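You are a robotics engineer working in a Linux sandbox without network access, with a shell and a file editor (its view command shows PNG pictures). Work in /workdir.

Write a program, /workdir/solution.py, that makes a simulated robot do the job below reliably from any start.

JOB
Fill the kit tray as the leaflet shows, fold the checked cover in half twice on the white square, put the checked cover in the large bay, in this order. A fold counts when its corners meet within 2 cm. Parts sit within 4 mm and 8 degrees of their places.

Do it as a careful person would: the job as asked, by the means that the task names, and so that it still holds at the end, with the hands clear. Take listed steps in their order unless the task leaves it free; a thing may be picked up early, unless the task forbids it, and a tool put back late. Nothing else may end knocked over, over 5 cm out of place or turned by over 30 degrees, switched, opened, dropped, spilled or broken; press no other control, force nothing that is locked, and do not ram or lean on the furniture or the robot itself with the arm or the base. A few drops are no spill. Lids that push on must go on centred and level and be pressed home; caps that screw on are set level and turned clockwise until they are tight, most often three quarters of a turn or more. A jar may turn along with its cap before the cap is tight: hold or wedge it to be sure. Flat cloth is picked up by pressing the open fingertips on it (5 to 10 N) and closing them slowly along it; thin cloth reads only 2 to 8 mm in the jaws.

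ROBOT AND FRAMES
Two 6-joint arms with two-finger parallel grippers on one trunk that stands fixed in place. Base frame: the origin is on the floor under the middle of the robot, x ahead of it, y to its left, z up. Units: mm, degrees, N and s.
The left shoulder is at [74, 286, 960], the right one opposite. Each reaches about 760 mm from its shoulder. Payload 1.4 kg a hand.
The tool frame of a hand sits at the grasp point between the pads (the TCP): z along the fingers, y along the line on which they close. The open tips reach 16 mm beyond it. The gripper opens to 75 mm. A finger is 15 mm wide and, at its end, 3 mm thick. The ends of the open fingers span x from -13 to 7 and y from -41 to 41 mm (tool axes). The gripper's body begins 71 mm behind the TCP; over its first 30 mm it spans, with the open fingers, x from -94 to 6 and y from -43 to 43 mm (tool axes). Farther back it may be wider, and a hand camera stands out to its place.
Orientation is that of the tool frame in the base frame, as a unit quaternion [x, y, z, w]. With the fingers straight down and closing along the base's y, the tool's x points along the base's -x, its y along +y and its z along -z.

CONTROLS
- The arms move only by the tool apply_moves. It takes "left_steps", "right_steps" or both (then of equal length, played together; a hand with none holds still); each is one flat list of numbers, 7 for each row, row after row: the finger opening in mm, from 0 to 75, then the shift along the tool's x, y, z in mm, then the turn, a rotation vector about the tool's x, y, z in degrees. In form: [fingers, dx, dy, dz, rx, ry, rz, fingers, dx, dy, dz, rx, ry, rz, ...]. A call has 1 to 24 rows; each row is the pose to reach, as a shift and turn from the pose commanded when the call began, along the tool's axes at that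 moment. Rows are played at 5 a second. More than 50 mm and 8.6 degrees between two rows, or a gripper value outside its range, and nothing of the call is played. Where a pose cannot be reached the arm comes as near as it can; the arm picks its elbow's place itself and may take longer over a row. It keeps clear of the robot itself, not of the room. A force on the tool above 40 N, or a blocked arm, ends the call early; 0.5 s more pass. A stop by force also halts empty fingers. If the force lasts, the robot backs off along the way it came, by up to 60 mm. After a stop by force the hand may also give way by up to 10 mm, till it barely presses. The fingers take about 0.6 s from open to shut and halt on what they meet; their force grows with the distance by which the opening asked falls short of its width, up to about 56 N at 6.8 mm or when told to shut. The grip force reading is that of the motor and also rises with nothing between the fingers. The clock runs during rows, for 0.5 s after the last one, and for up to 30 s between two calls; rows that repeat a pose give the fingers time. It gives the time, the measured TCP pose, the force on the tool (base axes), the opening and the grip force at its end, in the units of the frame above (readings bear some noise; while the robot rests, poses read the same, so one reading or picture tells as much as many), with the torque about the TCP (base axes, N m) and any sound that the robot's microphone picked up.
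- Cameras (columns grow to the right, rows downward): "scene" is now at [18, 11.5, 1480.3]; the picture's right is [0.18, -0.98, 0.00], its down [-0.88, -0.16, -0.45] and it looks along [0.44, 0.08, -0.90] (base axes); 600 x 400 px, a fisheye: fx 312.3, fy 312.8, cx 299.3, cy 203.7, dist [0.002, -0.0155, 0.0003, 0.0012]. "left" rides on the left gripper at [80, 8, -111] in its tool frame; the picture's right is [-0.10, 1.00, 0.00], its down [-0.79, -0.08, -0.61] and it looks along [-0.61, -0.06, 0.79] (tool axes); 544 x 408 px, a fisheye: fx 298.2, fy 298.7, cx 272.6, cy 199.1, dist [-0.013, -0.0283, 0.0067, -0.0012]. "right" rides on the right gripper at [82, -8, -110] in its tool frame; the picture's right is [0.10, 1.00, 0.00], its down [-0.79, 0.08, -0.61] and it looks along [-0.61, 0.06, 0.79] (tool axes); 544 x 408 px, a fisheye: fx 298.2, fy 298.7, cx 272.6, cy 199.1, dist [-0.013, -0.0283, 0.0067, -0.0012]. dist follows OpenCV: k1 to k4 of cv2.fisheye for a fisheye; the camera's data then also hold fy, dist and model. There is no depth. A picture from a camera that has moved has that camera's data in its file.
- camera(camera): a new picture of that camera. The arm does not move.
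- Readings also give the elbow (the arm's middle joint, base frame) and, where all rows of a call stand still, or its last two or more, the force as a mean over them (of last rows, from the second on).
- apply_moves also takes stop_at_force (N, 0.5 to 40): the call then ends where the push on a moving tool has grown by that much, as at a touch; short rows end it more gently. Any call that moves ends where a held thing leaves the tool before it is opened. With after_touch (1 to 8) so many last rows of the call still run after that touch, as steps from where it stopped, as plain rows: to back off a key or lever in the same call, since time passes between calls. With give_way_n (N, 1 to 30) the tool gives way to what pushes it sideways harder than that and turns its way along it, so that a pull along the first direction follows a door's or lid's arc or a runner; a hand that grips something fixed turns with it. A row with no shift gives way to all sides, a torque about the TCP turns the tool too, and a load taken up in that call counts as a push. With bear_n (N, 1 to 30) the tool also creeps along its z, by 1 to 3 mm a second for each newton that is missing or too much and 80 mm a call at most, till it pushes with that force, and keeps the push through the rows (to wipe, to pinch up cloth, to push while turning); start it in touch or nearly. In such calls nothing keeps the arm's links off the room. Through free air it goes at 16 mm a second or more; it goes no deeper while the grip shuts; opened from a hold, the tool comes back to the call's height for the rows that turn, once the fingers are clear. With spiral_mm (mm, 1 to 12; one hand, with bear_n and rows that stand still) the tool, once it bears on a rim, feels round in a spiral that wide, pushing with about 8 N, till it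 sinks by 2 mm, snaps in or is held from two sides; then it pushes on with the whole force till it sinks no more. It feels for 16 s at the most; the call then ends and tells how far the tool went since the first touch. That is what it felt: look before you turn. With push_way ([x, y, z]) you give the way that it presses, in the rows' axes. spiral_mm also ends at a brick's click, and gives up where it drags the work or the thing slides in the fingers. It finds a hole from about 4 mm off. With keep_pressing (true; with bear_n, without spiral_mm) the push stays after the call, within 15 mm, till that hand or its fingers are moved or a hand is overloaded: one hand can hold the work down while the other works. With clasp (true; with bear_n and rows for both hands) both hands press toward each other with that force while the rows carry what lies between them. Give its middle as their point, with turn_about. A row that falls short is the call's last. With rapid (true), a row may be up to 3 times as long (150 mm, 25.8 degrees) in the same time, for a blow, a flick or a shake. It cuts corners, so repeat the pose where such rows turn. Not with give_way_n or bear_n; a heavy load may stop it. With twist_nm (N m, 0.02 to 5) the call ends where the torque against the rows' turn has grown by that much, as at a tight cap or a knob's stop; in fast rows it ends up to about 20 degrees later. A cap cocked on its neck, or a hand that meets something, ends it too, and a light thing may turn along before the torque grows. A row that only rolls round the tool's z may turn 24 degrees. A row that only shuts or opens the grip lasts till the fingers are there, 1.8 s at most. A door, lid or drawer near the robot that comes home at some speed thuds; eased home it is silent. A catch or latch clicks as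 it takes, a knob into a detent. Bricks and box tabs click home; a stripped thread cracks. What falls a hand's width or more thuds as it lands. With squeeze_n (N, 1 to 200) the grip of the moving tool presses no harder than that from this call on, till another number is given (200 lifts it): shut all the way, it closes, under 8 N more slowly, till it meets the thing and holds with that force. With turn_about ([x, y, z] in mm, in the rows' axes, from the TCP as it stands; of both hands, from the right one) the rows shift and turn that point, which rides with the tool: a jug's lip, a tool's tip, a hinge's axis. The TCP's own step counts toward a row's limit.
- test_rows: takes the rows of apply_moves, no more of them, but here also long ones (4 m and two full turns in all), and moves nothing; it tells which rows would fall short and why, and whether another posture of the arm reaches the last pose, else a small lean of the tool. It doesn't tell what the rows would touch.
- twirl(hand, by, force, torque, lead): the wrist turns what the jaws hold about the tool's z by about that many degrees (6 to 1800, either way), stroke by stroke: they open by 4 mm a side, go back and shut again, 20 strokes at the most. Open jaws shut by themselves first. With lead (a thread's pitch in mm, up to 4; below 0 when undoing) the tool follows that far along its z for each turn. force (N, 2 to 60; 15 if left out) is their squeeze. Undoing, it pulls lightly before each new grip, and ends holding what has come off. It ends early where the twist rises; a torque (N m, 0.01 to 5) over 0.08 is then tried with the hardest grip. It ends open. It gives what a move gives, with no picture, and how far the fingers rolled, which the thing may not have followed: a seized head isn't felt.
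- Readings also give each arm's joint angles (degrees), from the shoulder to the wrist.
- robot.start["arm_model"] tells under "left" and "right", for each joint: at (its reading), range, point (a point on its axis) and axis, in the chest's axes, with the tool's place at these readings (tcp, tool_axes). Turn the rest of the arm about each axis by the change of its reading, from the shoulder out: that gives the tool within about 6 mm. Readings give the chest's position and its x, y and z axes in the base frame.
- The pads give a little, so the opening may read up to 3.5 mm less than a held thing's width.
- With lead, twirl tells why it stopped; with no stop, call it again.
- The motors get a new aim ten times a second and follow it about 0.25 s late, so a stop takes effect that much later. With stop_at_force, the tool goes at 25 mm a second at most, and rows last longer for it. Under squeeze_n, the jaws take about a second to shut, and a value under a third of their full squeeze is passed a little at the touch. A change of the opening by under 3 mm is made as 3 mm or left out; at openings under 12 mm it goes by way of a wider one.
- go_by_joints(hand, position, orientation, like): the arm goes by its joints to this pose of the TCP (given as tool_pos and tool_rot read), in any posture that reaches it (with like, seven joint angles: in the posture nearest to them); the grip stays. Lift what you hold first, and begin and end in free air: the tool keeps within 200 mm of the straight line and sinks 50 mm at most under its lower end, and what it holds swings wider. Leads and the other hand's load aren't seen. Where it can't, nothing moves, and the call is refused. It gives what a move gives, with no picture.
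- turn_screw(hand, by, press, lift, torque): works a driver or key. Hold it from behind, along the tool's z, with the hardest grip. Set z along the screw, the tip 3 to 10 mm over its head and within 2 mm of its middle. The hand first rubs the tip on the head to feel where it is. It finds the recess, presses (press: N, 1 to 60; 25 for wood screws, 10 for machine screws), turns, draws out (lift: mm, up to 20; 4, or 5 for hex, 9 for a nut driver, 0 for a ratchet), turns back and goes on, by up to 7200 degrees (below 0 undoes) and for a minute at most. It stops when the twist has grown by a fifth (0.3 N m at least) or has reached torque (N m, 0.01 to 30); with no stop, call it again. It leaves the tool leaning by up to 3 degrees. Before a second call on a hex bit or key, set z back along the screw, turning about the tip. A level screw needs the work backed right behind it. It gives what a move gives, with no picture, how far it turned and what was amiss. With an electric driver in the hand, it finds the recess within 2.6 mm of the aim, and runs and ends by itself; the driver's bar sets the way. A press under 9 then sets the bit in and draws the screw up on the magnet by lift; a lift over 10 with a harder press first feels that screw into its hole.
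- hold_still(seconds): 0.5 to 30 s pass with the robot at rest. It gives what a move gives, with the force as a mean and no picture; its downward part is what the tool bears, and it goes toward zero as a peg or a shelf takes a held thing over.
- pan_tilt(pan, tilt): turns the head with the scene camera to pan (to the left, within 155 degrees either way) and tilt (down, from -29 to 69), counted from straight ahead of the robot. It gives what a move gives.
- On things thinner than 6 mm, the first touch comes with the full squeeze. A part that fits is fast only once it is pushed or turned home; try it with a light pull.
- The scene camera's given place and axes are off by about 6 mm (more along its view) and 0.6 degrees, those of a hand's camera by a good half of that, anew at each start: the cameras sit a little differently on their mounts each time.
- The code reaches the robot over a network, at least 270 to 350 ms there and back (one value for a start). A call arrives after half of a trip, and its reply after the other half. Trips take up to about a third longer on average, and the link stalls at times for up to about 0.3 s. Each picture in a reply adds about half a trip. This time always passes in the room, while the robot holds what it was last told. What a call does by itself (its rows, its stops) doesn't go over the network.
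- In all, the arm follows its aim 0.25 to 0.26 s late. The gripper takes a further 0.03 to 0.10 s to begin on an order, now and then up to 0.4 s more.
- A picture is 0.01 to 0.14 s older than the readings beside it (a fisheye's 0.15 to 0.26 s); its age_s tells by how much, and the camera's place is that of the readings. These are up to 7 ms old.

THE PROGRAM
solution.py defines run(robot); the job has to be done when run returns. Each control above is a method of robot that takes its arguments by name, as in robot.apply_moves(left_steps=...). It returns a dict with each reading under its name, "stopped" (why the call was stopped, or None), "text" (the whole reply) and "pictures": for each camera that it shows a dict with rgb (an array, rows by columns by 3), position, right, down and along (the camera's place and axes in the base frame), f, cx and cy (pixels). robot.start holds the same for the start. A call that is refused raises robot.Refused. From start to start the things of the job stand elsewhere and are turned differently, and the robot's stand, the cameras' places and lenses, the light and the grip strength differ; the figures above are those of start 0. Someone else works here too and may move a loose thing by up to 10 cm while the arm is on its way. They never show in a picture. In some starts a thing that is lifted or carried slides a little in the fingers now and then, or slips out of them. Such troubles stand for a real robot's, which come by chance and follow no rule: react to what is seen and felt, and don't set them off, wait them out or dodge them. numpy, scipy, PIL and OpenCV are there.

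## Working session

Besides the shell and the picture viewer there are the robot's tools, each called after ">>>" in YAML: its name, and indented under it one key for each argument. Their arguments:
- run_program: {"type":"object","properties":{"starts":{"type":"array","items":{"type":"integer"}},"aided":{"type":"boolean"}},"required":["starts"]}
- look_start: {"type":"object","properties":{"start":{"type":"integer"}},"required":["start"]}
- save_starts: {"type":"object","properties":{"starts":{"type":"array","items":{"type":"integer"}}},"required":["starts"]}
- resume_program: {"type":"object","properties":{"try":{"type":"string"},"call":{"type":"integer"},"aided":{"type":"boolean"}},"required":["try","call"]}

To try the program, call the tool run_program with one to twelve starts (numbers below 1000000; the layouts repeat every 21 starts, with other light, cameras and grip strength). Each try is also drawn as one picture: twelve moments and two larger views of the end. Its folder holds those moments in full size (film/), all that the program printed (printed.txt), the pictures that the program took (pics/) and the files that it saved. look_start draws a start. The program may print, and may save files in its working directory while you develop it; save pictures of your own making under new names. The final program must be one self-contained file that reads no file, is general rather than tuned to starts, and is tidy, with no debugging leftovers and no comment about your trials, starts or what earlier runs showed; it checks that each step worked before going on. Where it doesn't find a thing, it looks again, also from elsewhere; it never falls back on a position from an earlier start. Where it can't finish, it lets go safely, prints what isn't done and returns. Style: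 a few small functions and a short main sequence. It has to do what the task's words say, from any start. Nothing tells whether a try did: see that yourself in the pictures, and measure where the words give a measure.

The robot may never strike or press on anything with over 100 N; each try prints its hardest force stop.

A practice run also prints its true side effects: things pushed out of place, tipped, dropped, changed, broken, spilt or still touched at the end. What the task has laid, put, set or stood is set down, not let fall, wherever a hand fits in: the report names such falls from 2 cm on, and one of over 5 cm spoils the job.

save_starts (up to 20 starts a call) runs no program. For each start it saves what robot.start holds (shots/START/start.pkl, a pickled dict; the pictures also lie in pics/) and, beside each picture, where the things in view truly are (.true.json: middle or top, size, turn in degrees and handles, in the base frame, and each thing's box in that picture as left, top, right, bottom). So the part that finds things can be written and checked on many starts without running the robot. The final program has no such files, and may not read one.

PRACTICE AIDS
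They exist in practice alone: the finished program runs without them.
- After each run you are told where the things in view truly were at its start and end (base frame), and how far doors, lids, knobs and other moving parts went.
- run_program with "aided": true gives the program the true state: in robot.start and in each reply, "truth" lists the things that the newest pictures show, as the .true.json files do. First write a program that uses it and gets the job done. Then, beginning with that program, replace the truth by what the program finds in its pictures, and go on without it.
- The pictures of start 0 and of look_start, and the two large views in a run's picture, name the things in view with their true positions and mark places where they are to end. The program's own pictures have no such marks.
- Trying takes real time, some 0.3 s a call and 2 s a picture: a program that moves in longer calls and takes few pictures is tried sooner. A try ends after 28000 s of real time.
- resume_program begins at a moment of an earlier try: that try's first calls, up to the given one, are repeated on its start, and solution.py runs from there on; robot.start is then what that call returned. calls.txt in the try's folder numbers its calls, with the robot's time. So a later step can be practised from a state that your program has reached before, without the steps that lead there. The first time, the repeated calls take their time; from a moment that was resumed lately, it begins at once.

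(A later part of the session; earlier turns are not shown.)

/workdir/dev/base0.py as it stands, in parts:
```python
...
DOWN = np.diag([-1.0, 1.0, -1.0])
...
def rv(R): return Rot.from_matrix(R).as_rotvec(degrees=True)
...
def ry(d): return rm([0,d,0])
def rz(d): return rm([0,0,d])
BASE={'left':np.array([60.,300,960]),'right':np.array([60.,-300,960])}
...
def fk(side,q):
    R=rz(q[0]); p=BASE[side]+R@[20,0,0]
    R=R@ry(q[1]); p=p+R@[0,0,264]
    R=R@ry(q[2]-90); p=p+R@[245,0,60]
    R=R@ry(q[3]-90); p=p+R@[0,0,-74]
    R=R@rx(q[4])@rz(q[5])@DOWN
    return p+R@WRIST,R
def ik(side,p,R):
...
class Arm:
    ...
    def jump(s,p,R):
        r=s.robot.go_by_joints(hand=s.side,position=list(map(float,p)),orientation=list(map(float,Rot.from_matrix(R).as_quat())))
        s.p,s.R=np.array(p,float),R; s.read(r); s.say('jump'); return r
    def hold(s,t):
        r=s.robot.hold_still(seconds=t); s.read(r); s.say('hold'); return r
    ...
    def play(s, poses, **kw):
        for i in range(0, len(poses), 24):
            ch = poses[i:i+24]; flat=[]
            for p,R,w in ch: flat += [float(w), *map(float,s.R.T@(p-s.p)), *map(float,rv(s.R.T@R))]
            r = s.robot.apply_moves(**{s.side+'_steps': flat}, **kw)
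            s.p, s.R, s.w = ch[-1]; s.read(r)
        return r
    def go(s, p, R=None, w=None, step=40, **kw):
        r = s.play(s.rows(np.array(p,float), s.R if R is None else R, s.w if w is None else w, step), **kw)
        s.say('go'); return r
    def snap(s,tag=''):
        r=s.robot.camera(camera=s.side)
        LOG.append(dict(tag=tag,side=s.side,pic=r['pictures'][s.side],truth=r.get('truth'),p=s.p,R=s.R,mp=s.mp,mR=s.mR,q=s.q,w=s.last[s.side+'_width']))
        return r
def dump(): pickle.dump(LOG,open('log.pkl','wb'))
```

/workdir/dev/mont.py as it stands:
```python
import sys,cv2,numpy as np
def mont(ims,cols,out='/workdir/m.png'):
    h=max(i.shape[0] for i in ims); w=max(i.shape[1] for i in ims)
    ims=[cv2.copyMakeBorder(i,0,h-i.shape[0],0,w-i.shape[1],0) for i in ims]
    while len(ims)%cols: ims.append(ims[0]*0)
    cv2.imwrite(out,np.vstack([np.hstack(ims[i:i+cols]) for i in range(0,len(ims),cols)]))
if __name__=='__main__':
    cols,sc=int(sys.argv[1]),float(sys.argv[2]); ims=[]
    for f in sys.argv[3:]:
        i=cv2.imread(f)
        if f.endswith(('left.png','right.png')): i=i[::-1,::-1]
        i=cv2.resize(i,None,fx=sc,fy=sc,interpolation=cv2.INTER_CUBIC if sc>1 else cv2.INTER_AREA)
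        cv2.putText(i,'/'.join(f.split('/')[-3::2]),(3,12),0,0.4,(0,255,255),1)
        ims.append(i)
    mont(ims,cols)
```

>>> run_program:
  starts: [1]
  aided: true

```text
start 1: the program ran to its end; ended at 39 s after 32 calls; force stops 0; side effects: none; picture: runs/007_start1/film.png
truly, at the start (base frame, mm): thread spool middle [525.0, -154.0, 768.0], turned -146.0 degrees; thread spool middle [674.0, -300.0, 768.0], turned -95.0 degrees; braid reel middle [589.0, -328.0, 760.0], turned -99.0 degrees; needle tube middle [514.0, -433.0, 769.0], turned -73.0 degrees; button tin middle [587.0, -66.0, 760.0], turned 68.0 degrees; pincushion middle [568.0, -243.0, 763.0], turned 92.0 degrees; checked cover middle [466.0, 197.0, 741.0], its own corners [[303.0, 347.0, 741.0], [316.0, 45.0, 742.0], [620.0, 53.0, 741.0], [606.0, 355.0, 741.0]], 100% lying open; white square top [435.0, 190.0, 740.0], turned -90.0 degrees; large bay top [375.0, -240.0, 745.0], turned -90.0 degrees; kit tray middle [375.0, -175.0, 758.0], turned -90.0 degrees
truly, at the end (base frame, mm): thread spool middle [525.0, -154.0, 768.0], turned -146.0 degrees; thread spool middle [674.0, -300.0, 768.0], turned -95.0 degrees; braid reel middle [589.0, -328.0, 760.0], turned -99.0 degrees; needle tube middle [514.0, -433.0, 769.0], turned -73.0 degrees; button tin middle [587.0, -66.0, 760.0], turned 68.0 degrees; pincushion middle [568.0, -243.0, 763.0], turned 92.0 degrees; checked cover middle [461.0, 132.0, 746.0], its own corners [[410.0, 141.0, 742.0], [317.0, 60.0, 742.0], [621.0, 69.0, 741.0], [454.0, 160.0, 744.0]], 48% lying open; white square top [435.0, 190.0, 740.0], turned -90.0 degrees; large bay top [375.0, -240.0, 745.0], turned -90.0 degrees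; kit tray middle [375.0, -175.0, 758.0], turned -90.0 degrees
0001, -0.0001, 1.0]]
head pan, tilt: [19.9, 59.9]
l close t 17.4 [455.2 336.  775. ] err [  6.7  -2.2 -18. ] [-0.5 -1.4 -0.2] F [0.3, -1.1, 8.3] dq [-0.1  2.1  0.4 -3.9 -0.7 -0. ] w 1.5 
{'centre': [467.0, 210.0, 741.0], 'top_z': 753.0, 'own_corners': [[315.0, 364.0, 741.0], [317.0, 61.0, 742.0], [620.0, 66.0, 741.0], [595.0, 367.0, 741.0]], 'lies_open': 0.99}
l go t 19.9 [455.5 327.9 815. ] err [ -0.9   0.6 -45.9] [-0.7  0.2 -0.4] F [2.5, 0.3, -1.2] dq [ 0.3  4.6  3.1 -7.5 -0.7 -0.7] w 1.5 
{'centre': [465.0, 210.0, 742.0], 'top_z': 767.0, 'own_corners': [[314.0, 364.0, 741.0], [317.0, 60.0, 742.0], [621.0, 70.0, 741.0], [583.0, 369.0, 742.0]], 'lies_open': 0.97}
l go t 22.8 [457.6 281.6 865.1] err [ -5.8   0.1 -48.3] [-0.6  1.5 -0.7] F [0.5, -0.6, -1.3] dq [ 0.2  3.5  5.7 -7.8 -0.7 -0.9] w 1.5 
{'centre': [462.0, 203.0, 749.0], 'top_z': 813.0, 'own_corners': [[311.0, 348.0, 778.0], [317.0, 60.0, 742.0], [621.0, 69.0, 741.0], [546.0, 353.0, 752.0]], 'lies_open': 0.84}
l go t 26.0 [461.2 200.  895.2] err [ -1.1   0.1 -40.5] [-0.6  0.3 -0.8] F [-2.0, -0.3, -1.9] dq [ 0.1  1.3  7.1 -8.2 -0.6 -1. ] w 1.5 
{'centre': [462.0, 175.0, 758.0], 'top_z': 852.0, 'own_corners': [[388.0, 140.0, 743.0], [317.0, 60.0, 742.0], [621.0, 69.0, 741.0], [470.0, 246.0, 751.0]], 'lies_open': 0.62}
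l go t 29.3 [464.9 118.4 855.4] err [ -6.9   2.6 -28.1] [-0.4  0.7 -0.7] F [-3.5, 1.4, 0.0] dq [ 0.1 -0.2  6.9 -6.3 -0.6 -1. ] w 1.5 
{'centre': [460.0, 151.0, 754.0], 'top_z': 826.0, 'own_corners': [[394.0, 141.0, 742.0], [317.0, 60.0, 742.0], [621.0, 69.0, 741.0], [457.0, 189.0, 752.0]], 'lies_open': 0.53}
l go t 32.3 [467.3  64.  805.5] err [ -5.6   3.2 -26.9] [-0.2  0.7 -0.7] F [-3.4, 2.2, 0.5] dq [ 0.1  0.2  5.8 -5.6 -0.6 -0.9] w 1.5 
{'centre': [462.0, 133.0, 747.0], 'top_z': 777.0, 'own_corners': [[410.0, 141.0, 742.0], [317.0, 60.0, 742.0], [621.0, 69.0, 741.0], [454.0, 159.0, 744.0]], 'lies_open': 0.47}
l go t 34.6 [467.3  64.  805.5] err [ -2.7   1.3 -24.9] [-0.5  0.2 -0.5] F [-4.1, 2.2, 0.7] dq [ 0.1  0.3  5.  -5.5 -0.6 -0.6] w 39.6 
l go t 35.9 [467.3  64.  885.5] err [  5.7  -2.6 -49.2] [-0.8 -0.2 -0.5] F [0.4, -0.4, -0.5] dq [  0.2  -3.2  17.5 -15.   -0.6  -0.7] w 39.6 
l jump t 38.4 [250. 560. 950.] err [ 0.3  0.  -5.5] [-0.3  0.8  3. ] F [2.2, 1.1, -0.3] dq [-0.   1.3 -0.3 -0.2  0.4  3. ] w 39.6 
{'centre': [461.0, 132.0, 746.0], 'top_z': 773.0, 'own_corners': [[410.0, 141.0, 742.0], [317.0, 60.0, 742.0], [621.0, 69.0, 741.0], [454.0, 160.0, 744.0]], 'lies_open': 0.48}
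```

```bash
cd /workdir; cat runs/007_start1/printed.txt | cut -c1-250; python3 dev/mont.py 4 0.8 $(ls runs/007_start1/pics/*.png | tail -n +4)
```

```text
l jump t 1.9 [250. 560. 950.] err [ 4.1  3.1 -4.8] [-0.1  0.   2.5] F [1.6, 1.6, 0.2] dq [-0.   1.6 -1.  -0.5  0.   2.5] w 75.1 
r jump t 3.1 [ 250. -520. 1000.] err [ 8.  -4.1  4.4] [-1.5 -1.9 -0.7] F [0.6, -1.3, 2.6] dq [ 0.2 -0.2 -1.1 -1.2  0.2 -0.9] w 75.1 
{'centre': [466.0, 197.0, 741.0], 'top_z': 742.0, 'own_corners': [[303.0, 347.0, 741.0], [316.0, 45.0, 742.0], [620.0, 53.0, 741.0], [606.0, 355.0, 741.0]], 'lies_open': 1.0}
l go t 7.7 [455.2 336.  850. ] err [-6.1  0.5  2.2] [-0.2  0.3 -1.8] F [-2.0, -0.9, -0.3] dq [ 0.1 -1.2  1.8 -0.1 -0.2 -1.8] w 40.0 
l go t 9.0 [455.2 336.  775. ] err [-5.6 -0.9  5.9] [-0.4  1.1 -0.8] F [-0.1, -0.5, -0.1] dq [-0.  -0.6 -0.1  1.9 -0.2 -0.8] w 40.0 
t: 12.0
left_tool_pos: [461.0, 336.0, 760.2]
left_tool_rot: [-0.016, 1.0, -0.002, 0.011]
left_wrist_force: [-0.1, -0.9, 1.6]
left_mean force: [0.32, 0.07, 0.75]
left_moment: [0.03, 0.03, -0.03]
left_width: 40.0
left_grip_force: 0.0
left_joint angles: [-4.9, 50.3, 0.0, 83.7, 44.6, 89.8, -3.1]
left_elbow: [281.8, 318.8, 1129.0]
right_tool_pos: [254.5, -521.4, 1002.4]
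right_tool_rot: [0.004, 1.0, -0.007, 0.01]
right_wrist_force: [0.6, -0.1, 0.6]
right_mean force: [0.37, -0.03, 0.21]
right_moment: [-0.03, 0.0, -0.01]
right_width: 75.1
right_grip_force: 0.1
right_joint angles: [-43.0, 10.7, 0.0, 87.6, 80.4, 89.8, -42.7]
right_elbow: [110.0, -346.8, 1219.0]
left joints allow a turn about the tool's z of: [120.0, -120.0]
chest position: [-0.1, -0.0, 960.0]
chest axes: [[1.0, 0.0, 0.0], [0.0, 1.0, 0.0], [0.0, 0.0, 1.0]]
head pan, tilt: [19.9, 59.9]
l bear t 12.0 [455.2 336.  775. ] err [  5.8  -0.  -14.8] [-0.2 -1.3 -0.7] F [-0.1, -0.9, 1.6] dq [-0.   1.6  0.5 -3.5 -0.2 -0.7] w 40.0 
t: 17.4
left_tool_pos: [461.9, 333.8, 757.0]
left_tool_rot: [-0.021, 1.0, -0.005, 0.012]
left_wrist_force: [0.3, -1.1, 8.3]
left_mean force: [-0.26, -0.18, 7.76]
left_moment: [-0.04, 0.01, -0.01]
left_width: 1.5
left_grip_force: 52.7
left_joint angles: [-4.8, 50.8, 0.0, 83.6, 44.2, 89.3, -2.4]
left_elbow: [284.0, 319.0, 1127.0]
right_tool_pos: [254.2, -521.4, 1002.2]
right_tool_rot: [0.003, 1.0, -0.006, 0.01]
right_wrist_force: [1.1, 0.2, -0.6]
right_mean force: [0.21, 0.05, 0.3]
right_moment: [0.0, 0.0, -0.01]
right_width: 75.1
right_grip_force: 0.1
right_joint angles: [-43.1, 10.7, 0.0, 87.6, 80.4, 89.8, -42.7]
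right_elbow: [110.0, -346.8, 1219.0]
left joints allow a turn about the tool's z of: [120.0, -120.0]
chest position: [-0.2, -0.1, 960.0]
chest axes: [[1.0, 0.0, 0.0001], [0.0, 1.0, 0.0001], [-0.0001, -0.0001, 1.0]]
head pan, tilt: [19.9, 59.9]
l close t 17.4 [455.2 336.  775. ] err [  6.7  -2.2 -18. ] [-0.5 -1.4 -0.2] F [0.3, -1.1, 8.3] dq [-0.1  2.1  0.4 -3.9 -0.7 -0. ] w 1.5 
{'centre': [467.0, 210.0, 741.0], 'top_z': 753.0, 'own_corners': [[315.0, 364.0, 741.0], [317.0, 61.0, 742.0], [620.0, 66.0, 741.0], [595.0, 367.0, 741.0]], 'lies_open': 0.99}
l go t 19.9 [455.5 327.9 815. ] err [ -0.9   0.6 -45.9] [-0.7  0.2 -0.4] F [2.5, 0.3, -1.2] dq [ 0.3  4.6  3.1 -7.5 -0.7 -0.7] w 1.5 
{'centre': [465.0, 210.0, 742.0], 'top_z': 767.0, 'own_corners': [[314.0, 364.0, 741.0], [317.0, 60.0, 742.0], [621.0, 70.0, 741.0], [583.0, 369.0, 742.0]], 'lies_open': 0.97}
l go t 22.8 [457.6 281.6 865.1] err [ -5.8   0.1 -48.3] [-0.6  1.5 -0.7] F [0.5, -0.6, -1.3] dq [ 0.2  3.5  5.7 -7.8 -0.7 -0.9] w 1.5 
{'centre': [462.0, 203.0, 749.0], 'top_z': 813.0, 'own_corners': [[311.0, 348.0, 778.0], [317.0, 60.0, 742.0], [621.0, 69.0, 741.0], [546.0, 353.0, 752.0]], 'lies_open': 0.84}
l go t 26.0 [461.2 200.  895.2] err [ -1.1   0.1 -40.5] [-0.6  0.3 -0.8] F [-2.0, -0.3, -1.9] dq [ 0.1  1.3  7.1 -8.2 -0.6 -1. ] w 1.5 
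{'centre': [462.0, 175.0, 758.0], 'top_z': 852.0, 'own_corners': [[388.0, 140.0, 743.0], [317.0, 60.0, 742.0], [621.0, 69.0, 741.0], [470.0, 246.0, 751.0]], 'lies_open': 0.62}
l go t 29.3 [464.9 118.4 855.4] err [ -6.9   2.6 -28.1] [-0.4  0.7 -0.7] F [-3.5, 1.4, 0.0] dq [ 0.1 -0.2  6.9 -6.3 -0.6 -1. ] w 1.5 
{'centre': [460.0, 151.0, 754.0], 'top_z': 826.0, 'own_corners': [[394.0, 141.0, 742.0], [317.0, 60.0, 742.0], [621.0, 69.0, 741.0], [457.0, 189.0, 752.0]], 'lies_open': 0.53}
l go t 32.3 [467.3  64.  805.5] err [ -5.6   3.2 -26.9] [-0.2  0.7 -0.7] F [-3.4, 2.2, 0.5] dq [ 0.1  0.2  5.8 -5.6 -0.6 -0.9] w 1.5 
{'centre': [462.0, 133.0, 747.0], 'top_z': 777.0, 'own_corners': [[410.0, 141.0, 742.0], [317.0, 60.0, 742.0], [621.0, 69.0, 741.0], [454.0, 159.0, 744.0]], 'lies_open': 0.47}
l go t 34.6 [467.3  64.  805.5] err [ -2.7   1.3 -24.9] [-0.5  0.2 -0.5] F [-4.1, 2.2, 0.7] dq [ 0.1  0.3  5.  -5.5 -0.6 -0.6] w 39.6 
l go t 35.9 [467.3  64.  885.5] err [  5.7  -2.6 -49.2] [-0.8 -0.2 -0.5] F [0.4, -0.4, -0.5] dq [  0.2  -3.2  17.5 -15.   -0.6  -0.7] w 39.6 
l jump t 38.4 [250. 560. 950.] err [ 0.3  0.  -5.5] [-0.3  0.8  3. ] F [2.2, 1.1, -0.3] dq [-0.   1.3 -0.3 -0.2  0.4  3. ] w 39.6 
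{'centre': [461.0, 132.0, 746.0], 'top_z': 773.0, 'own_corners': [[410.0, 141.0, 742.0], [317.0, 60.0, 742.0], [621.0, 69.0, 741.0], [454.0, 160.0, 744.0]], 'lies_open': 0.48}
```

View /workdir/m.png

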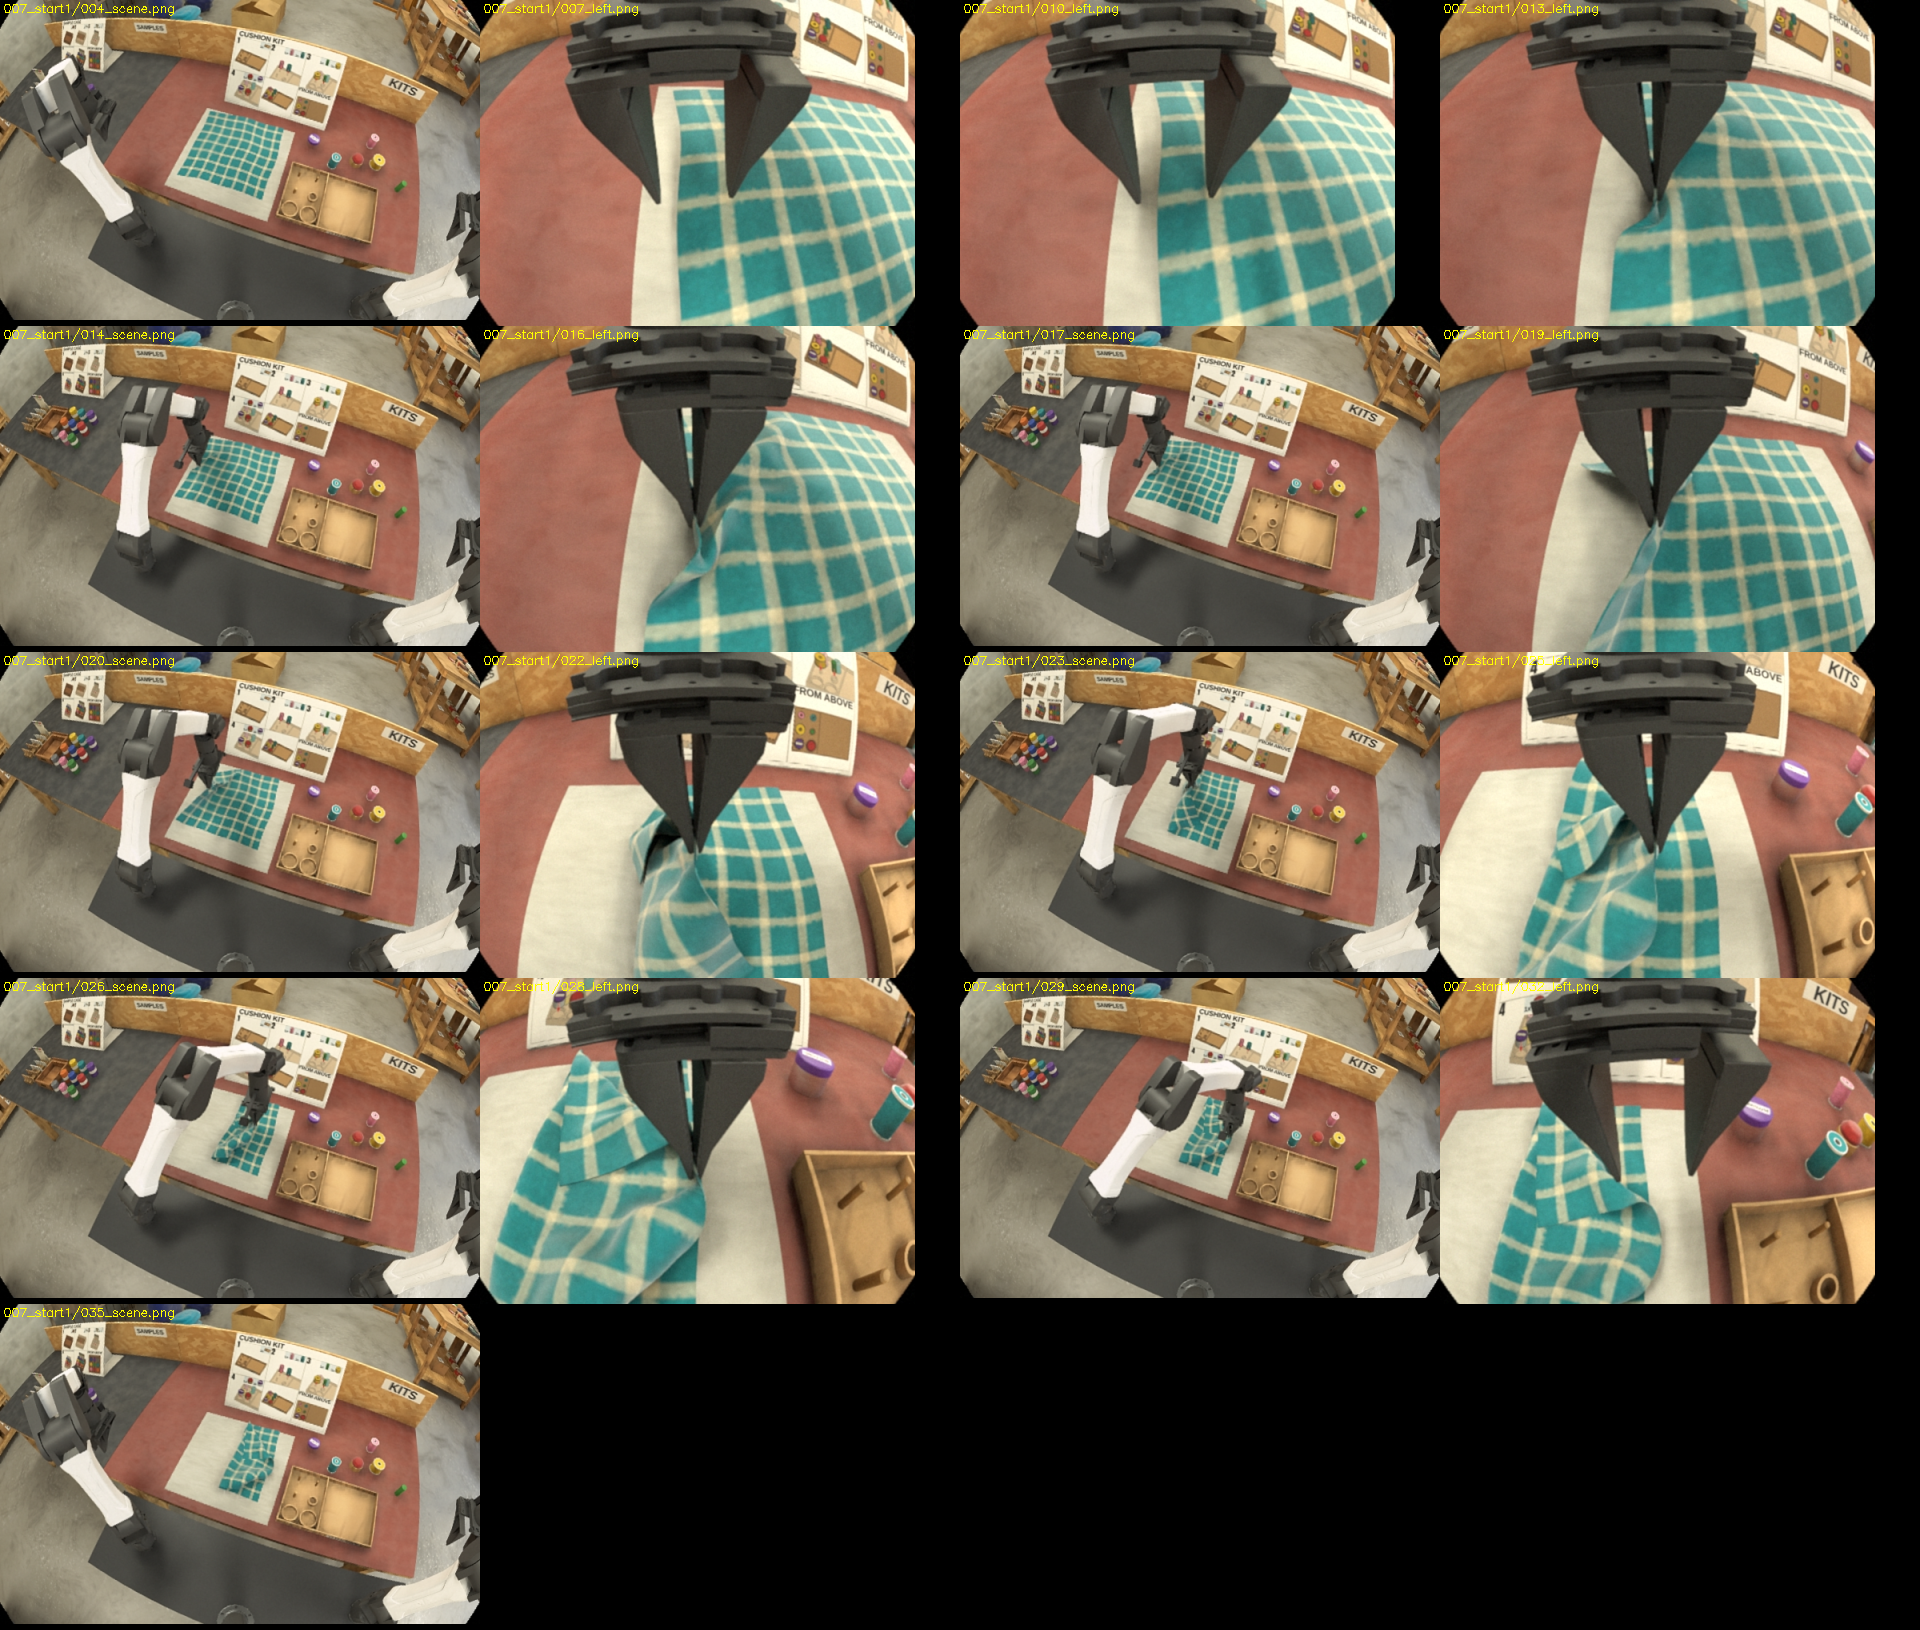

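```bash
cd /workdir; cat dev/base0.py > solution.py; cat >> solution.py <<'E'
REC=[]
def rec(A,tag):
    r=A.last; REC.append(dict(tag=tag,side=A.side,qc=ik(A.side,A.p,A.R),q=A.q,mp=A.mp,mR=A.mR,F=r[A.side+'_wrist_force'],mF=r.get(A.side+'_mean force'),M=r[A.side+'_moment']))
def jgo(A,q,n=5,hold=4):
    q0=ik(A.side,A.p,A.R)
    A.play([(*fk(A.side,q0+(q-q0)*k/n),A.w) for k in range(1,n+1)]+[(*fk(A.side,q),A.w)]*hold)
def run(robot):
    L, R = Arm(robot,'left'), Arm(robot,'right')
    tr = {t['name']:t for t in robot.start['truth']}
    L.jump([250,560,950], DOWN); R.jump([250,-520,1000], DOWN)
    for A,s in ((L,1),(R,-1)):
      for r,z,t in ((250,880,0),(400,880,0),(480,860,15),(580,860,35),(660,880,55)):
        Rr=rz(-s*20)@ry(-t)@DOWN if r<600 else rz(-s*40 if s>0 else 0)@ry(-t)@DOWN
        p=BASE[A.side]+[r*np.cos(.35),-s*r*np.sin(.35),z-960]
        if r>600:
            if s>0: continue
            p=BASE[A.side]+[r,0,z-960]
        A.go(p,Rr); q=ik(A.side,A.p,A.R); D=np.array([1.5,-3,3.5,-3,3,3])
        for a in (-1,0,0.3,0.5,0.6,0.7,1,0,-0.3,-0.5,-0.6,-0.7):
            jgo(A,q+a*D,3,3); rec(A,('free',r,a))
      A.go([250,s*520,1000],DOWN)
    sq=np.array(tr['white square']['top'])
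    for xy in ([sq[0]-130,sq[1]+100],[sq[0]+40,sq[1]+100]):
        L.go([*xy,800],DOWN,w=30)
        for z in (765,755,745,735,725,735,745,755,765,785):
            L.go([*xy,z],step=5); L.hold(.5); rec(L,('press',z))
        L.go([*xy,850])
    L.go([330,100,930],DOWN,w=75)
    for p,Rr in (([330,-130,930],rz(90)@ry(-45)@DOWN),([330,-110,900],rz(75)@ry(-50)@DOWN)):
        R.go(p,Rr,w=0); R.hold(1); R.snap(); L.snap()
    L.go([330,100,930],rz(-90)@DOWN,w=75); L.hold(1); R.snap(); L.snap()
    L.go(L.p,w=0); L.hold(1); R.snap()
    pickle.dump(REC,open('rec.pkl','wb'))
    dump()
E
```

```text
(no output)
```

>>> run_program:
  starts: [7,9]
  aided: true

```text
start 7: the program ran to its end; ended at 329 s after 181 calls; force stops 0; side effects: none; picture: runs/008_start7/film.png
truly, at the start (base frame, mm): thread spool middle [545.0, -240.0, 768.0], turned 30.0 degrees; thread spool middle [466.0, -67.0, 768.0], turned -92.0 degrees; braid reel middle [522.0, -318.0, 760.0], turned -162.0 degrees; needle tube middle [520.0, -160.0, 769.0], turned -40.0 degrees; button tin middle [519.0, 18.0, 760.0], turned -72.0 degrees; pincushion middle [534.0, -73.0, 763.0], turned 84.0 degrees; checked cover middle [419.0, 254.0, 741.0], its own corners [[271.0, 419.0, 741.0], [255.0, 118.0, 742.0], [557.0, 95.0, 741.0], [574.0, 397.0, 741.0]], 100% lying open; white square top [385.0, 240.0, 740.0], turned -90.0 degrees; large bay top [325.0, -190.0, 745.0], turned -90.0 degrees; kit tray middle [325.0, -125.0, 758.0], turned -90.0 degrees
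truly, at the end (base frame, mm): thread spool middle [545.0, -240.0, 768.0], turned 30.0 degrees; thread spool middle [466.0, -67.0, 768.0], turned -92.0 degrees; needle tube middle [520.0, -160.0, 769.0], turned -40.0 degrees; button tin middle [519.0, 18.0, 760.0], turned -72.0 degrees; pincushion middle [534.0, -73.0, 763.0], turned 84.0 degrees; checked cover middle [419.0, 254.0, 741.0], its own corners [[271.0, 419.0, 741.0], [255.0, 118.0, 742.0], [557.0, 95.0, 741.0], [574.0, 397.0, 741.0]], 100% lying open; white square top [385.0, 240.0, 740.0], turned -90.0 degrees; large bay top [325.0, -190.0, 745.0], turned -90.0 degrees; kit tray middle [325.0, -125.0, 758.0], turned -90.0 degrees; leaflet middle [742.0, 52.0, 873.0], turned -91.0 degrees
 w 30.1 
l hold t 294.3 [425. 340. 735.] err [ 5.2  2.5 25.5] [-0.5 -1.3 -0.5] F [0.0, 0.8, -0.5] dq [ 0.4 -3.4 -0.7  3.  -0.5 -0.9] w 30.1 
l go t 295.6 [425. 340. 745.] err [-1.   1.9 16.8] [-0.5  0.2 -0.5] F [0.4, -0.5, -1.2] dq [ 0.4 -2.2 -0.6  3.  -0.5 -0.9] w 30.1 
l hold t 296.9 [425. 340. 745.] err [-1.5  1.8 17. ] [-0.5  0.3 -0.5] F [-0.1, 0.5, 0.0] dq [ 0.4 -2.2 -0.6  3.1 -0.5 -0.9] w 30.1 
l go t 298.2 [425. 340. 755.] err [-5.2  1.  11.6] [-0.6  1.1 -0.5] F [0.5, 0.7, -1.1] dq [ 0.4 -1.4 -0.3  2.9 -0.5 -0.9] w 30.1 
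l hold t 299.4 [425. 340. 755.] err [-6.1  0.9 12.5] [-0.6  1.3 -0.5] F [0.3, 1.1, -0.7] dq [ 0.4 -1.4 -0.4  3.2 -0.5 -0.9] w 30.1 
l go t 300.7 [425. 340. 765.] err [-8.1  0.9 11. ] [-0.7  1.6 -0.5] F [-0.7, 0.2, -1.2] dq [ 0.3 -1.4 -0.   3.  -0.5 -0.9] w 30.1 
l hold t 302.0 [425. 340. 765.] err [-8.6  0.7 11. ] [-0.7  1.7 -0.5] F [-0.1, 0.2, -0.7] dq [ 0.3 -1.4 -0.   3.2 -0.5 -0.9] w 30.1 
l go t 303.7 [425. 340. 785.] err [-9.   0.5  8.9] [-0.7  1.8 -0.6] F [0.0, 0.1, -1.3] dq [ 0.3 -1.1 -0.1  3.  -0.5 -0.9] w 30.1 
l hold t 305.1 [425. 340. 785.] err [-9.8  0.3  9.4] [-0.7  2.1 -0.6] F [-0.4, 0.6, -1.9] dq [ 0.3 -1.1 -0.2  3.3 -0.5 -0.9] w 30.1 
l go t 306.3 [425. 340. 850.] err [ 3.2  1.3 13.9] [-0.5 -0.8 -0.6] F [-0.1, 0.8, -1.1] dq [ 0.3 -1.  -1.9  2.2 -0.5 -0.8] w 30.1 
l go t 308.6 [330. 100. 930.] err [ 1.3 -0.4 19.5] [-0.9 -0.2 -1.9] F [-0.6, -0.5, -1.4] dq [ 0.2 -0.6 -3.6  3.6 -0.7 -2.1] w 74.8 
r go t 312.0 [ 330. -130.  930.] err [-4.1 -7.4  0.2] [-1.5  1.7 -1.6] F [-0.6, -1.3, 0.9] dq [-0.5 -0.4 -0.3  2.1 -1.3 -1.1] w 0.0 
r hold t 313.8 [ 330. -130.  930.] err [-0.4 -4.9  1.3] [-0.9  0.3 -1. ] F [0.2, 0.0, 0.6] dq [-0.5 -0.4 -0.3  1.1 -0.9 -0.4] w 0.0 
r go t 315.9 [ 330. -110.  900.] err [-10.1  -4.2  -5.9] [-1.   2.6  2.6] F [1.7, -0.3, 0.1] dq [-0.6  1.1 -1.1  5.   1.6  3.4] w 0.0 
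r hold t 317.7 [ 330. -110.  900.] err [ 0.2 -0.8 -0.6] [0.1 1.  0.8] F [2.0, -0.6, -0.2] dq [-0.6  1.  -1.   1.6  1.1  1. ] w 0.0 
l go t 321.9 [330. 100. 930.] err [-0.5  0.3 17.4] [0.6 1.4 3.1] F [2.9, -0.5, 0.5] dq [ 0.5  1.2 -5.4  5.7 -0.6  2.6] w 74.8 
l hold t 323.7 [330. 100. 930.] err [ 0.   0.1 17.9] [0.5 1.3 1.5] F [2.7, -1.8, 0.3] dq [ 0.4  1.  -5.4  5.7 -0.5  1.1] w 74.8 
l go t 326.0 [330. 100. 930.] err [ 0.   0.1 18. ] [0.5 1.3 1.5] F [2.4, -1.3, 1.5] dq [ 0.4  1.  -5.3  5.6 -0.5  1. ] w 0.0 
l hold t 327.9 [330. 100. 930.] err [-0.1  0.1 18. ] [0.6 1.4 1.3] F [1.8, -1.5, -0.1] dq [ 0.3  1.  -5.3  5.6 -0.5  1. ] w 0.0

start 9: the program ran to its end; ended at 330 s after 181 calls; force stops 0; side effects: none; picture: runs/008_start9/film.png
truly, at the start (base frame, mm): thread spool middle [698.0, -395.0, 768.0], turned 22.0 degrees; thread spool middle [553.0, -143.0, 768.0], turned -168.0 degrees; braid reel middle [395.0, -449.0, 760.0], turned -39.0 degrees; needle tube middle [520.0, -239.0, 769.0], turned -92.0 degrees; button tin middle [634.0, 46.0, 760.0], turned 123.0 degrees; pincushion middle [612.0, -322.0, 763.0], turned -173.0 degrees; checked cover middle [429.0, 167.0, 741.0], its own corners [[261.0, 311.0, 741.0], [285.0, 10.0, 742.0], [588.0, 28.0, 741.0], [564.0, 330.0, 741.0]], 100% lying open; white square top [435.0, 140.0, 740.0], turned -90.0 degrees; large bay top [375.0, -290.0, 745.0], turned -90.0 degrees; kit tray middle [375.0, -225.0, 758.0], turned -90.0 degrees
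truly, at the end (base frame, mm): thread spool middle [698.0, -395.0, 768.0], turned 22.0 degrees; thread spool middle [553.0, -143.0, 768.0], turned -168.0 degrees; braid reel middle [395.0, -449.0, 760.0], turned -39.0 degrees; needle tube middle [520.0, -239.0, 769.0], turned -92.0 degrees; button tin middle [634.0, 46.0, 760.0], turned 123.0 degrees; checked cover middle [428.0, 167.0, 741.0], its own corners [[260.0, 311.0, 741.0], [285.0, 10.0, 742.0], [588.0, 30.0, 741.0], [561.0, 331.0, 741.0]], 100% lying open; white square top [435.0, 140.0, 740.0], turned -90.0 degrees; large bay top [375.0, -290.0, 745.0], turned -90.0 degrees; kit tray middle [375.0, -225.0, 758.0], turned -90.0 degrees
30.1 
l hold t 295.4 [475. 240. 735.] err [ 5.9 -4.3 22.2] [-0.7 -1.1  0.5] F [-2.2, -1.0, 9.7] dq [-0.2 -2.4 -1.1  2.3 -0.6  0.8] w 30.1 
l go t 296.6 [475. 240. 745.] err [ 5.9 -4.2 12.2] [-0.7 -1.1  0.6] F [0.2, -1.8, 6.6] dq [-0.2 -1.2 -0.9  0.9 -0.6  0.8] w 30.1 
l hold t 297.9 [475. 240. 745.] err [ 5.9 -4.2 12.3] [-0.7 -1.1  0.6] F [-0.9, -1.5, 5.3] dq [-0.2 -1.2 -0.9  0.9 -0.6  0.8] w 30.1 
l go t 299.2 [475. 240. 755.] err [ 5.9 -4.3  2.4] [-0.7 -1.1  0.5] F [0.0, -0.6, 4.8] dq [-0.2 -0.1 -0.6 -0.5 -0.6  0.8] w 30.1 
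l hold t 300.5 [475. 240. 755.] err [ 5.9 -4.3  2.5] [-0.7 -1.1  0.5] F [1.3, -0.2, 2.2] dq [-0.2 -0.1 -0.6 -0.5 -0.6  0.7] w 30.1 
l go t 301.7 [475. 240. 765.] err [ 1.5 -3.5 -6.5] [-0.6 -0.1  0.5] F [1.0, -0.3, -1.0] dq [-0.2  1.  -0.2 -0.9 -0.6  0.7] w 30.2 
l hold t 303.1 [475. 240. 765.] err [-0.2 -3.1 -6.3] [-0.5  0.3  0.6] F [0.8, -0.6, -1.0] dq [-0.2  1.  -0.2 -0.5 -0.6  0.7] w 30.2 
l go t 304.7 [475. 240. 785.] err [ -7.7  -2.1 -16.5] [-0.3  2.1  0.5] F [0.8, 0.2, -0.9] dq [-0.2  1.9  0.8 -0.8 -0.5  0.7] w 30.2 
l hold t 306.0 [475. 240. 785.] err [ -8.8  -1.8 -15.9] [-0.2  2.2  0.6] F [0.7, -0.1, 0.6] dq [-0.2  1.9  0.8 -0.5 -0.5  0.7] w 30.2 
l go t 307.2 [475. 240. 850.] err [  2.4  -3.2 -12.4] [-0.6 -0.3  0.6] F [0.1, -0.3, 0.3] dq [-0.2  1.   1.  -2.3 -0.5  0.7] w 30.2 
l go t 309.2 [330. 100. 930.] err [ 5.5 -4.4 -4.1] [-1.  -0.3 -2.1] F [2.0, -1.9, 0.4] dq [-0.   1.1 -0.6 -1.3 -0.7 -2. ] w 74.9 
r go t 312.7 [ 330. -130.  930.] err [-5.3 -7.5 -0.5] [-1.7  1.6 -1.6] F [-0.5, 0.0, 0.2] dq [-0.4 -0.6  0.   2.  -1.5 -1.1] w 0.0 
r hold t 314.5 [ 330. -130.  930.] err [-2.3 -5.1  0.6] [-1.1  0.8 -1.3] F [-0.5, -1.2, 0.8] dq [-0.3 -0.6  0.   1.1 -1.  -0.9] w 0.0 
r go t 316.9 [ 330. -110.  900.] err [-1.5 -1.3 -2.3] [-0.2  1.2  1.2] F [3.0, -0.1, -0.7] dq [-0.6  1.1 -1.   2.2  1.2  1.8] w 0.0 
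r hold t 318.7 [ 330. -110.  900.] err [ 0.8 -0.7 -1.3] [0.1 0.7 0.6] F [2.4, 0.7, -0.7] dq [-0.5  1.  -0.8  1.1  1.   1. ] w 0.0 
l go t 322.9 [330. 100. 930.] err [-1.4 -0.2 -5.1] [0.2 1.1 3.1] F [3.2, -1.7, 0.7] dq [ 0.4  1.3 -0.6  0.3 -0.7  2.7] w 74.9 
l hold t 324.7 [330. 100. 930.] err [-0.9 -0.2 -5.2] [0.2 1.2 1.1] F [1.9, -3.2, 0.2] dq [ 0.3  1.2 -0.4  0.3 -0.7  0.8] w 74.9 
l go t 327.1 [330. 100. 930.] err [-1.  -0.2 -5.1] [0.2 1.2 1.1] F [0.8, -1.3, 0.0] dq [ 0.2  1.2 -0.5  0.3 -0.6  0.8] w 0.0 
l hold t 329.0 [330. 100. 930.] err [-1.1 -0.2 -5. ] [0.2 1.2 1. ] F [0.1, -0.2, 0.2] dq [ 0.2  1.2 -0.5  0.3 -0.6  0.8] w 0.0
```

```bash
cd /workdir; cat > dev/t5.py <<'E'
import pickle,sys; sys.path.insert(0,'dev')
from base0 import *
np.set_printoptions(precision=2,suppress=True,linewidth=200)
def jac(side,q):
    p,R=fk(side,q); J=[]
    for e in np.eye(6)*.01:
        a,B=fk(side,q+e); J.append(np.r_[(a-p)/1000,np.radians(rv(B@R.T))]/np.radians(.01))
    return np.array(J).T
for st in (7,9):
    rec=pickle.load(open(f'runs/008_start{st}/rec.pkl','rb'))
    T=np.array([jac(e['side'],e['q']).T@np.r_[e['mF'] or e['F'],e['M']] for e in rec]); D=np.radians([e['q']-e['qc'] for e in rec])
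    for j in range(6):
        k=np.polyfit(D[:,j],T[:,j],1); print(j,k,np.std(np.polyval(k,D[:,j])-T[:,j]))
    last=None
    for e in rec:
        if e['tag'][0]=='press': print(e['tag'],e['mp'],e['mF'],e['q']-e['qc'])
        elif e['tag'][2] in(0.5,0.7,-0.5,-0.7) and e['tag'][1] in (250,480,660): print(e['side'],e['tag'],e['q']-e['qc'])
E
python3 dev/t5.py; python3 dev/mont.py 3 1.15 $(ls runs/008_start7/pics/*.png | tail -n +4)
```

```text
0 [15.46 -0.01] 0.08292270934365994
1 [-2.49  0.02] 0.4089154711932886
2 [38.35 -0.09] 0.38782519945332844
3 [-7.83  0.09] 0.581671697201329
4 [4.15 0.01] 0.05246429644246409
5 [ 1.08 -0.  ] 0.02477778805914819
left ('free', 250, 0.5) [-0.6   1.03 -0.56  0.58 -0.8  -0.65]
left ('free', 250, 0.7) [-0.4   1.23 -0.76  0.78 -0.9  -0.95]
left ('free', 250, -0.5) [ 0.4  -0.67  0.84 -0.62  0.9   1.05]
left ('free', 250, -0.7) [ 0.5  -1.07  1.24 -1.02  0.9   1.15]
left ('free', 480, 0.5) [-0.5   2.04 -0.58  0.79 -0.81 -0.85]
left ('free', 480, 0.7) [-0.5   2.14 -0.68  0.79 -0.81 -0.85]
left ('free', 480, -0.5) [ 0.4  -1.86  1.82 -1.31  0.69  1.15]
left ('free', 480, -0.7) [ 0.4  -1.76  1.52 -1.11  0.69  0.95]
right ('free', 250, 0.5) [-0.4   1.63 -1.16  0.98 -0.7  -0.85]
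right ('free', 250, 0.7) [-0.4   1.23 -0.76  0.68 -0.6  -0.55]
right ('free', 250, -0.5) [ 0.3  -0.77  1.04 -0.62  0.7   0.95]
right ('free', 250, -0.7) [ 0.4  -0.67  0.84 -0.42  0.8   0.75]
right ('free', 480, 0.5) [-0.4   1.94 -0.48  0.69 -0.79 -0.65]
right ('free', 480, 0.7) [-0.3   1.84 -0.58  0.89 -0.79 -0.75]
right ('free', 480, -0.5) [ 0.5  -1.46  1.42 -1.01  0.61  0.75]
right ('free', 480, -0.7) [ 0.4  -1.86  1.82 -1.31  0.61  0.95]
right ('free', 660, 0.5) [-0.45  1.98 -0.78  1.05 -0.7  -1.1 ]
right ('free', 660, 0.7) [-0.55  2.38 -0.68  1.05 -0.4  -0.9 ]
right ('free', 660, -0.5) [ 0.45 -1.92  2.42 -1.85  0.8   0.8 ]
right ('free', 660, -0.7) [ 0.45 -1.82  1.82 -1.45  0.7   0.7 ]
('press', 765) [259.5 341.1 769.8] [-0.09, 0.52, 1.31] [ 0.5  -0.79 -0.88  1.07 -0.6  -0.8 ]
('press', 755) [260.4 340.8 759.2] [-0.02, 0.57, 0.86] [ 0.3  -0.7  -0.82  0.91 -0.6  -0.7 ]
('press', 745) [259.5 340.8 756. ] [0.47, 0.29, 7.11] [ 0.3  -2.28 -1.15  3.03 -0.6  -0.7 ]
('press', 735) [259.5 340.8 756. ] [0.42, -0.25, 8.22] [ 0.3  -4.74 -1.37  5.71 -0.5  -0.6 ]
('press', 725) [259.5 340.8 756. ] [0.18, -0.07, 8.45] [ 0.3  -7.26 -1.49  8.35 -0.5  -0.6 ]
('press', 735) [259.  340.6 756.5] [1.55, 0.26, 0.04] [ 0.2  -4.84 -1.37  5.91 -0.5  -0.6 ]
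('press', 745) [254.8 339.8 765.9] [1.34, 0.31, -1.07] [ 0.3  -4.58 -1.15  6.13 -0.5  -0.6 ]
('press', 755) [250.2 338.8 774.6] [0.02, 0.28, -1.35] [ 0.2  -4.3  -0.82  6.21 -0.5  -0.5 ]
('press', 765) [247.6 338.5 783.7] [-0.04, 0.46, -1.35] [ 0.2  -4.09 -0.68  6.17 -0.4  -0.5 ]
('press', 785) [247.9 338.5 802.8] [0.05, 0.13, -1.62] [ 0.2  -3.57 -0.98  6.05 -0.4  -0.5 ]
('press', 765) [429.2 343.2 800. ] [0.41, 0.28, 0.77] [ 0.51 -4.36 -1.64  4.7  -0.5  -1.01]
('press', 755) [430.  343.  789.8] [-0.08, 0.56, 0.83] [ 0.51 -4.34 -1.59  4.73 -0.5  -1.01]
('press', 745) [429.9 343.1 779.4] [0.07, 0.32, 0.63] [ 0.51 -4.57 -1.25  4.52 -0.5  -1.01]
('press', 735) [430.9 342.9 769.7] [-0.06, 0.07, 0.71] [ 0.41 -4.65 -1.23  4.48 -0.5  -0.91]
('press', 725) [430.6 342.7 760.2] [0.15, 0.15, 0.89] [ 0.41 -4.87 -0.82  4.39 -0.5  -0.91]
('press', 735) [430.2 342.5 760.5] [0.28, 0.32, -0.2] [ 0.41 -3.45 -0.73  2.98 -0.5  -0.91]
('press', 745) [423.5 341.8 762. ] [0.57, 0.24, -0.9] [ 0.41 -2.17 -0.55  3.12 -0.5  -0.91]
('press', 755) [418.9 340.9 767.5] [0.46, 0.3, -1.39] [ 0.41 -1.44 -0.39  3.23 -0.5  -0.91]
('press', 765) [416.4 340.7 776. ] [0.34, 0.32, -1.44] [ 0.31 -1.36 -0.04  3.2  -0.5  -0.91]
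('press', 785) [415.2 340.3 794.4] [-0.17, 0.36, -1.56] [ 0.31 -1.05 -0.17  3.32 -0.5  -0.91]
0 [14.71 -0.02] 0.09813880445604233
1 [11.24 -0.25] 1.1342208328333194
2 [44.46 -0.23] 0.3065550445338309
3 [-5.41  0.09] 0.7074625321663655
4 [ 3.08 -0.01] 0.04245864439864836
5 [1.39 0.01] 0.02621970532023486
left ('free', 250, 0.5) [-0.2   1.13 -0.86  0.68 -1.1  -0.95]
left ('free', 250, 0.7) [-0.3   1.03 -0.86  0.78 -0.9  -0.95]
left ('free', 250, -0.5) [ 0.5  -0.77  1.34 -0.72  0.9   0.75]
left ('free', 250, -0.7) [ 0.5  -0.97  1.44 -0.82  0.9   0.85]
left ('free', 480, 0.5) [-0.4   1.84 -0.88  0.69 -0.81 -0.85]
left ('free', 480, 0.7) [-0.3   1.74 -0.58  0.59 -0.91 -0.75]
left ('free', 480, -0.5) [ 0.4  -1.56  1.52 -0.91  0.89  1.15]
left ('free', 480, -0.7) [ 0.3  -1.46  1.32 -0.81  0.99  0.95]
right ('free', 250, 0.5) [-0.4   1.33 -0.96  0.88 -0.7  -0.75]
right ('free', 250, 0.7) [-0.5   1.33 -0.66  0.58 -0.6  -0.75]
right ('free', 250, -0.5) [ 0.5  -1.07  1.34 -0.92  0.6   0.55]
right ('free', 250, -0.7) [ 0.3  -0.87  0.94 -0.42  0.7   0.85]
right ('free', 480, 0.5) [-0.3   2.14 -0.88  0.89 -0.79 -0.75]
right ('free', 480, 0.7) [-0.3   1.84 -0.38  0.49 -0.59 -0.95]
right ('free', 480, -0.5) [ 0.3  -1.76  1.52 -1.01  1.01  1.05]
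right ('free', 480, -0.7) [ 0.3  -1.56  1.22 -0.81  1.01  0.85]
right ('free', 660, 0.5) [-0.45  2.18 -0.78  0.95 -0.6  -1.  ]
right ('free', 660, 0.7) [-0.45  2.68 -1.38  1.45 -0.5  -0.7 ]
right ('free', 660, -0.5) [ 0.25 -1.62  1.22 -0.85  0.7   0.8 ]
right ('free', 660, -0.7) [ 0.35 -1.82  1.72 -1.45  0.9   0.8 ]
('press', 765) [309.6 238.  770.2] [-0.1, 0.23, 1.25] [ 0.23 -0.76 -0.71  0.67 -0.9  -0.83]
('press', 755) [309.5 237.9 760.3] [-0.18, 0.22, 0.55] [ 0.23 -0.82 -0.6   0.62 -0.9  -0.83]
('press', 745) [309.7 238.  757.4] [-0.72, 0.0, 11.17] [ 0.23 -2.15 -0.88  2.33 -0.8  -0.73]
('press', 735) [309.8 238.1 757.4] [-2.59, 0.43, 23.9] [ 0.23 -4.13 -1.18  4.61 -0.8  -0.63]
('press', 725) [308.3 238.6 755.5] [-2.83, 0.0, 32.38] [ 0.23 -5.26 -1.88  7.44 -0.7  -0.53]
('press', 735) [309.9 238.2 757.6] [-1.71, 0.14, 25.37] [ 0.13 -3.73 -1.78  5.21 -0.7  -0.53]
('press', 745) [309.9 238.  757.5] [0.09, -0.4, 15.4] [ 0.13 -1.75 -1.48  3.03 -0.7  -0.43]
('press', 755) [309.8 238.1 757.5] [1.84, -0.64, 5.26] [ 0.13  0.08 -1.1   0.72 -0.7  -0.43]
('press', 765) [307.4 238.7 760.2] [1.39, 0.17, -1.0] [ 0.13  1.34 -0.51 -0.73 -0.7  -0.43]
('press', 785) [299.6 240.  778.4] [0.29, -0.05, -1.1] [ 0.13  1.26  0.53 -0.69 -0.7  -0.43]
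('press', 765) [479.4 235.8 777.6] [-0.05, -0.13, 0.97] [-0.15 -1.41 -0.7   0.91 -0.6   0.75]
('press', 755) [481.  235.4 767.4] [0.51, -0.21, 1.01] [-0.15 -1.3  -0.9   0.79 -0.6   0.75]
('press', 745) [480.8 235.6 757.4] [0.07, -0.17, 1.92] [-0.15 -1.24 -0.89  0.93 -0.6   0.75]
('press', 735) [480.9 235.7 757.2] [-1.06, -0.59, 7.77] [-0.15 -2.44 -1.09  2.33 -0.6   0.75]
('press', 725) [480.9 235.9 757.1] [-2.24, -0.19, 11.37] [-0.15 -3.68 -1.19  3.67 -0.6   0.75]
('press', 735) [480.9 235.7 757.2] [-1.31, -0.9, 9.15] [-0.15 -2.44 -1.09  2.33 -0.6   0.75]
('press', 745) [480.9 235.8 757.3] [-0.49, -0.94, 5.62] [-0.15 -1.24 -0.89  0.93 -0.6   0.75]
('press', 755) [480.9 235.7 757.5] [0.53, -0.63, 2.8] [-0.15 -0.1  -0.6  -0.51 -0.6   0.65]
('press', 765) [474.8 236.9 758.7] [0.59, -0.4, -0.6] [-0.15  0.99 -0.2  -0.49 -0.6   0.65]
('press', 785) [466.2 238.2 769.1] [0.22, -0.34, -1.21] [-0.15  1.91  0.8  -0.51 -0.5   0.65]
```

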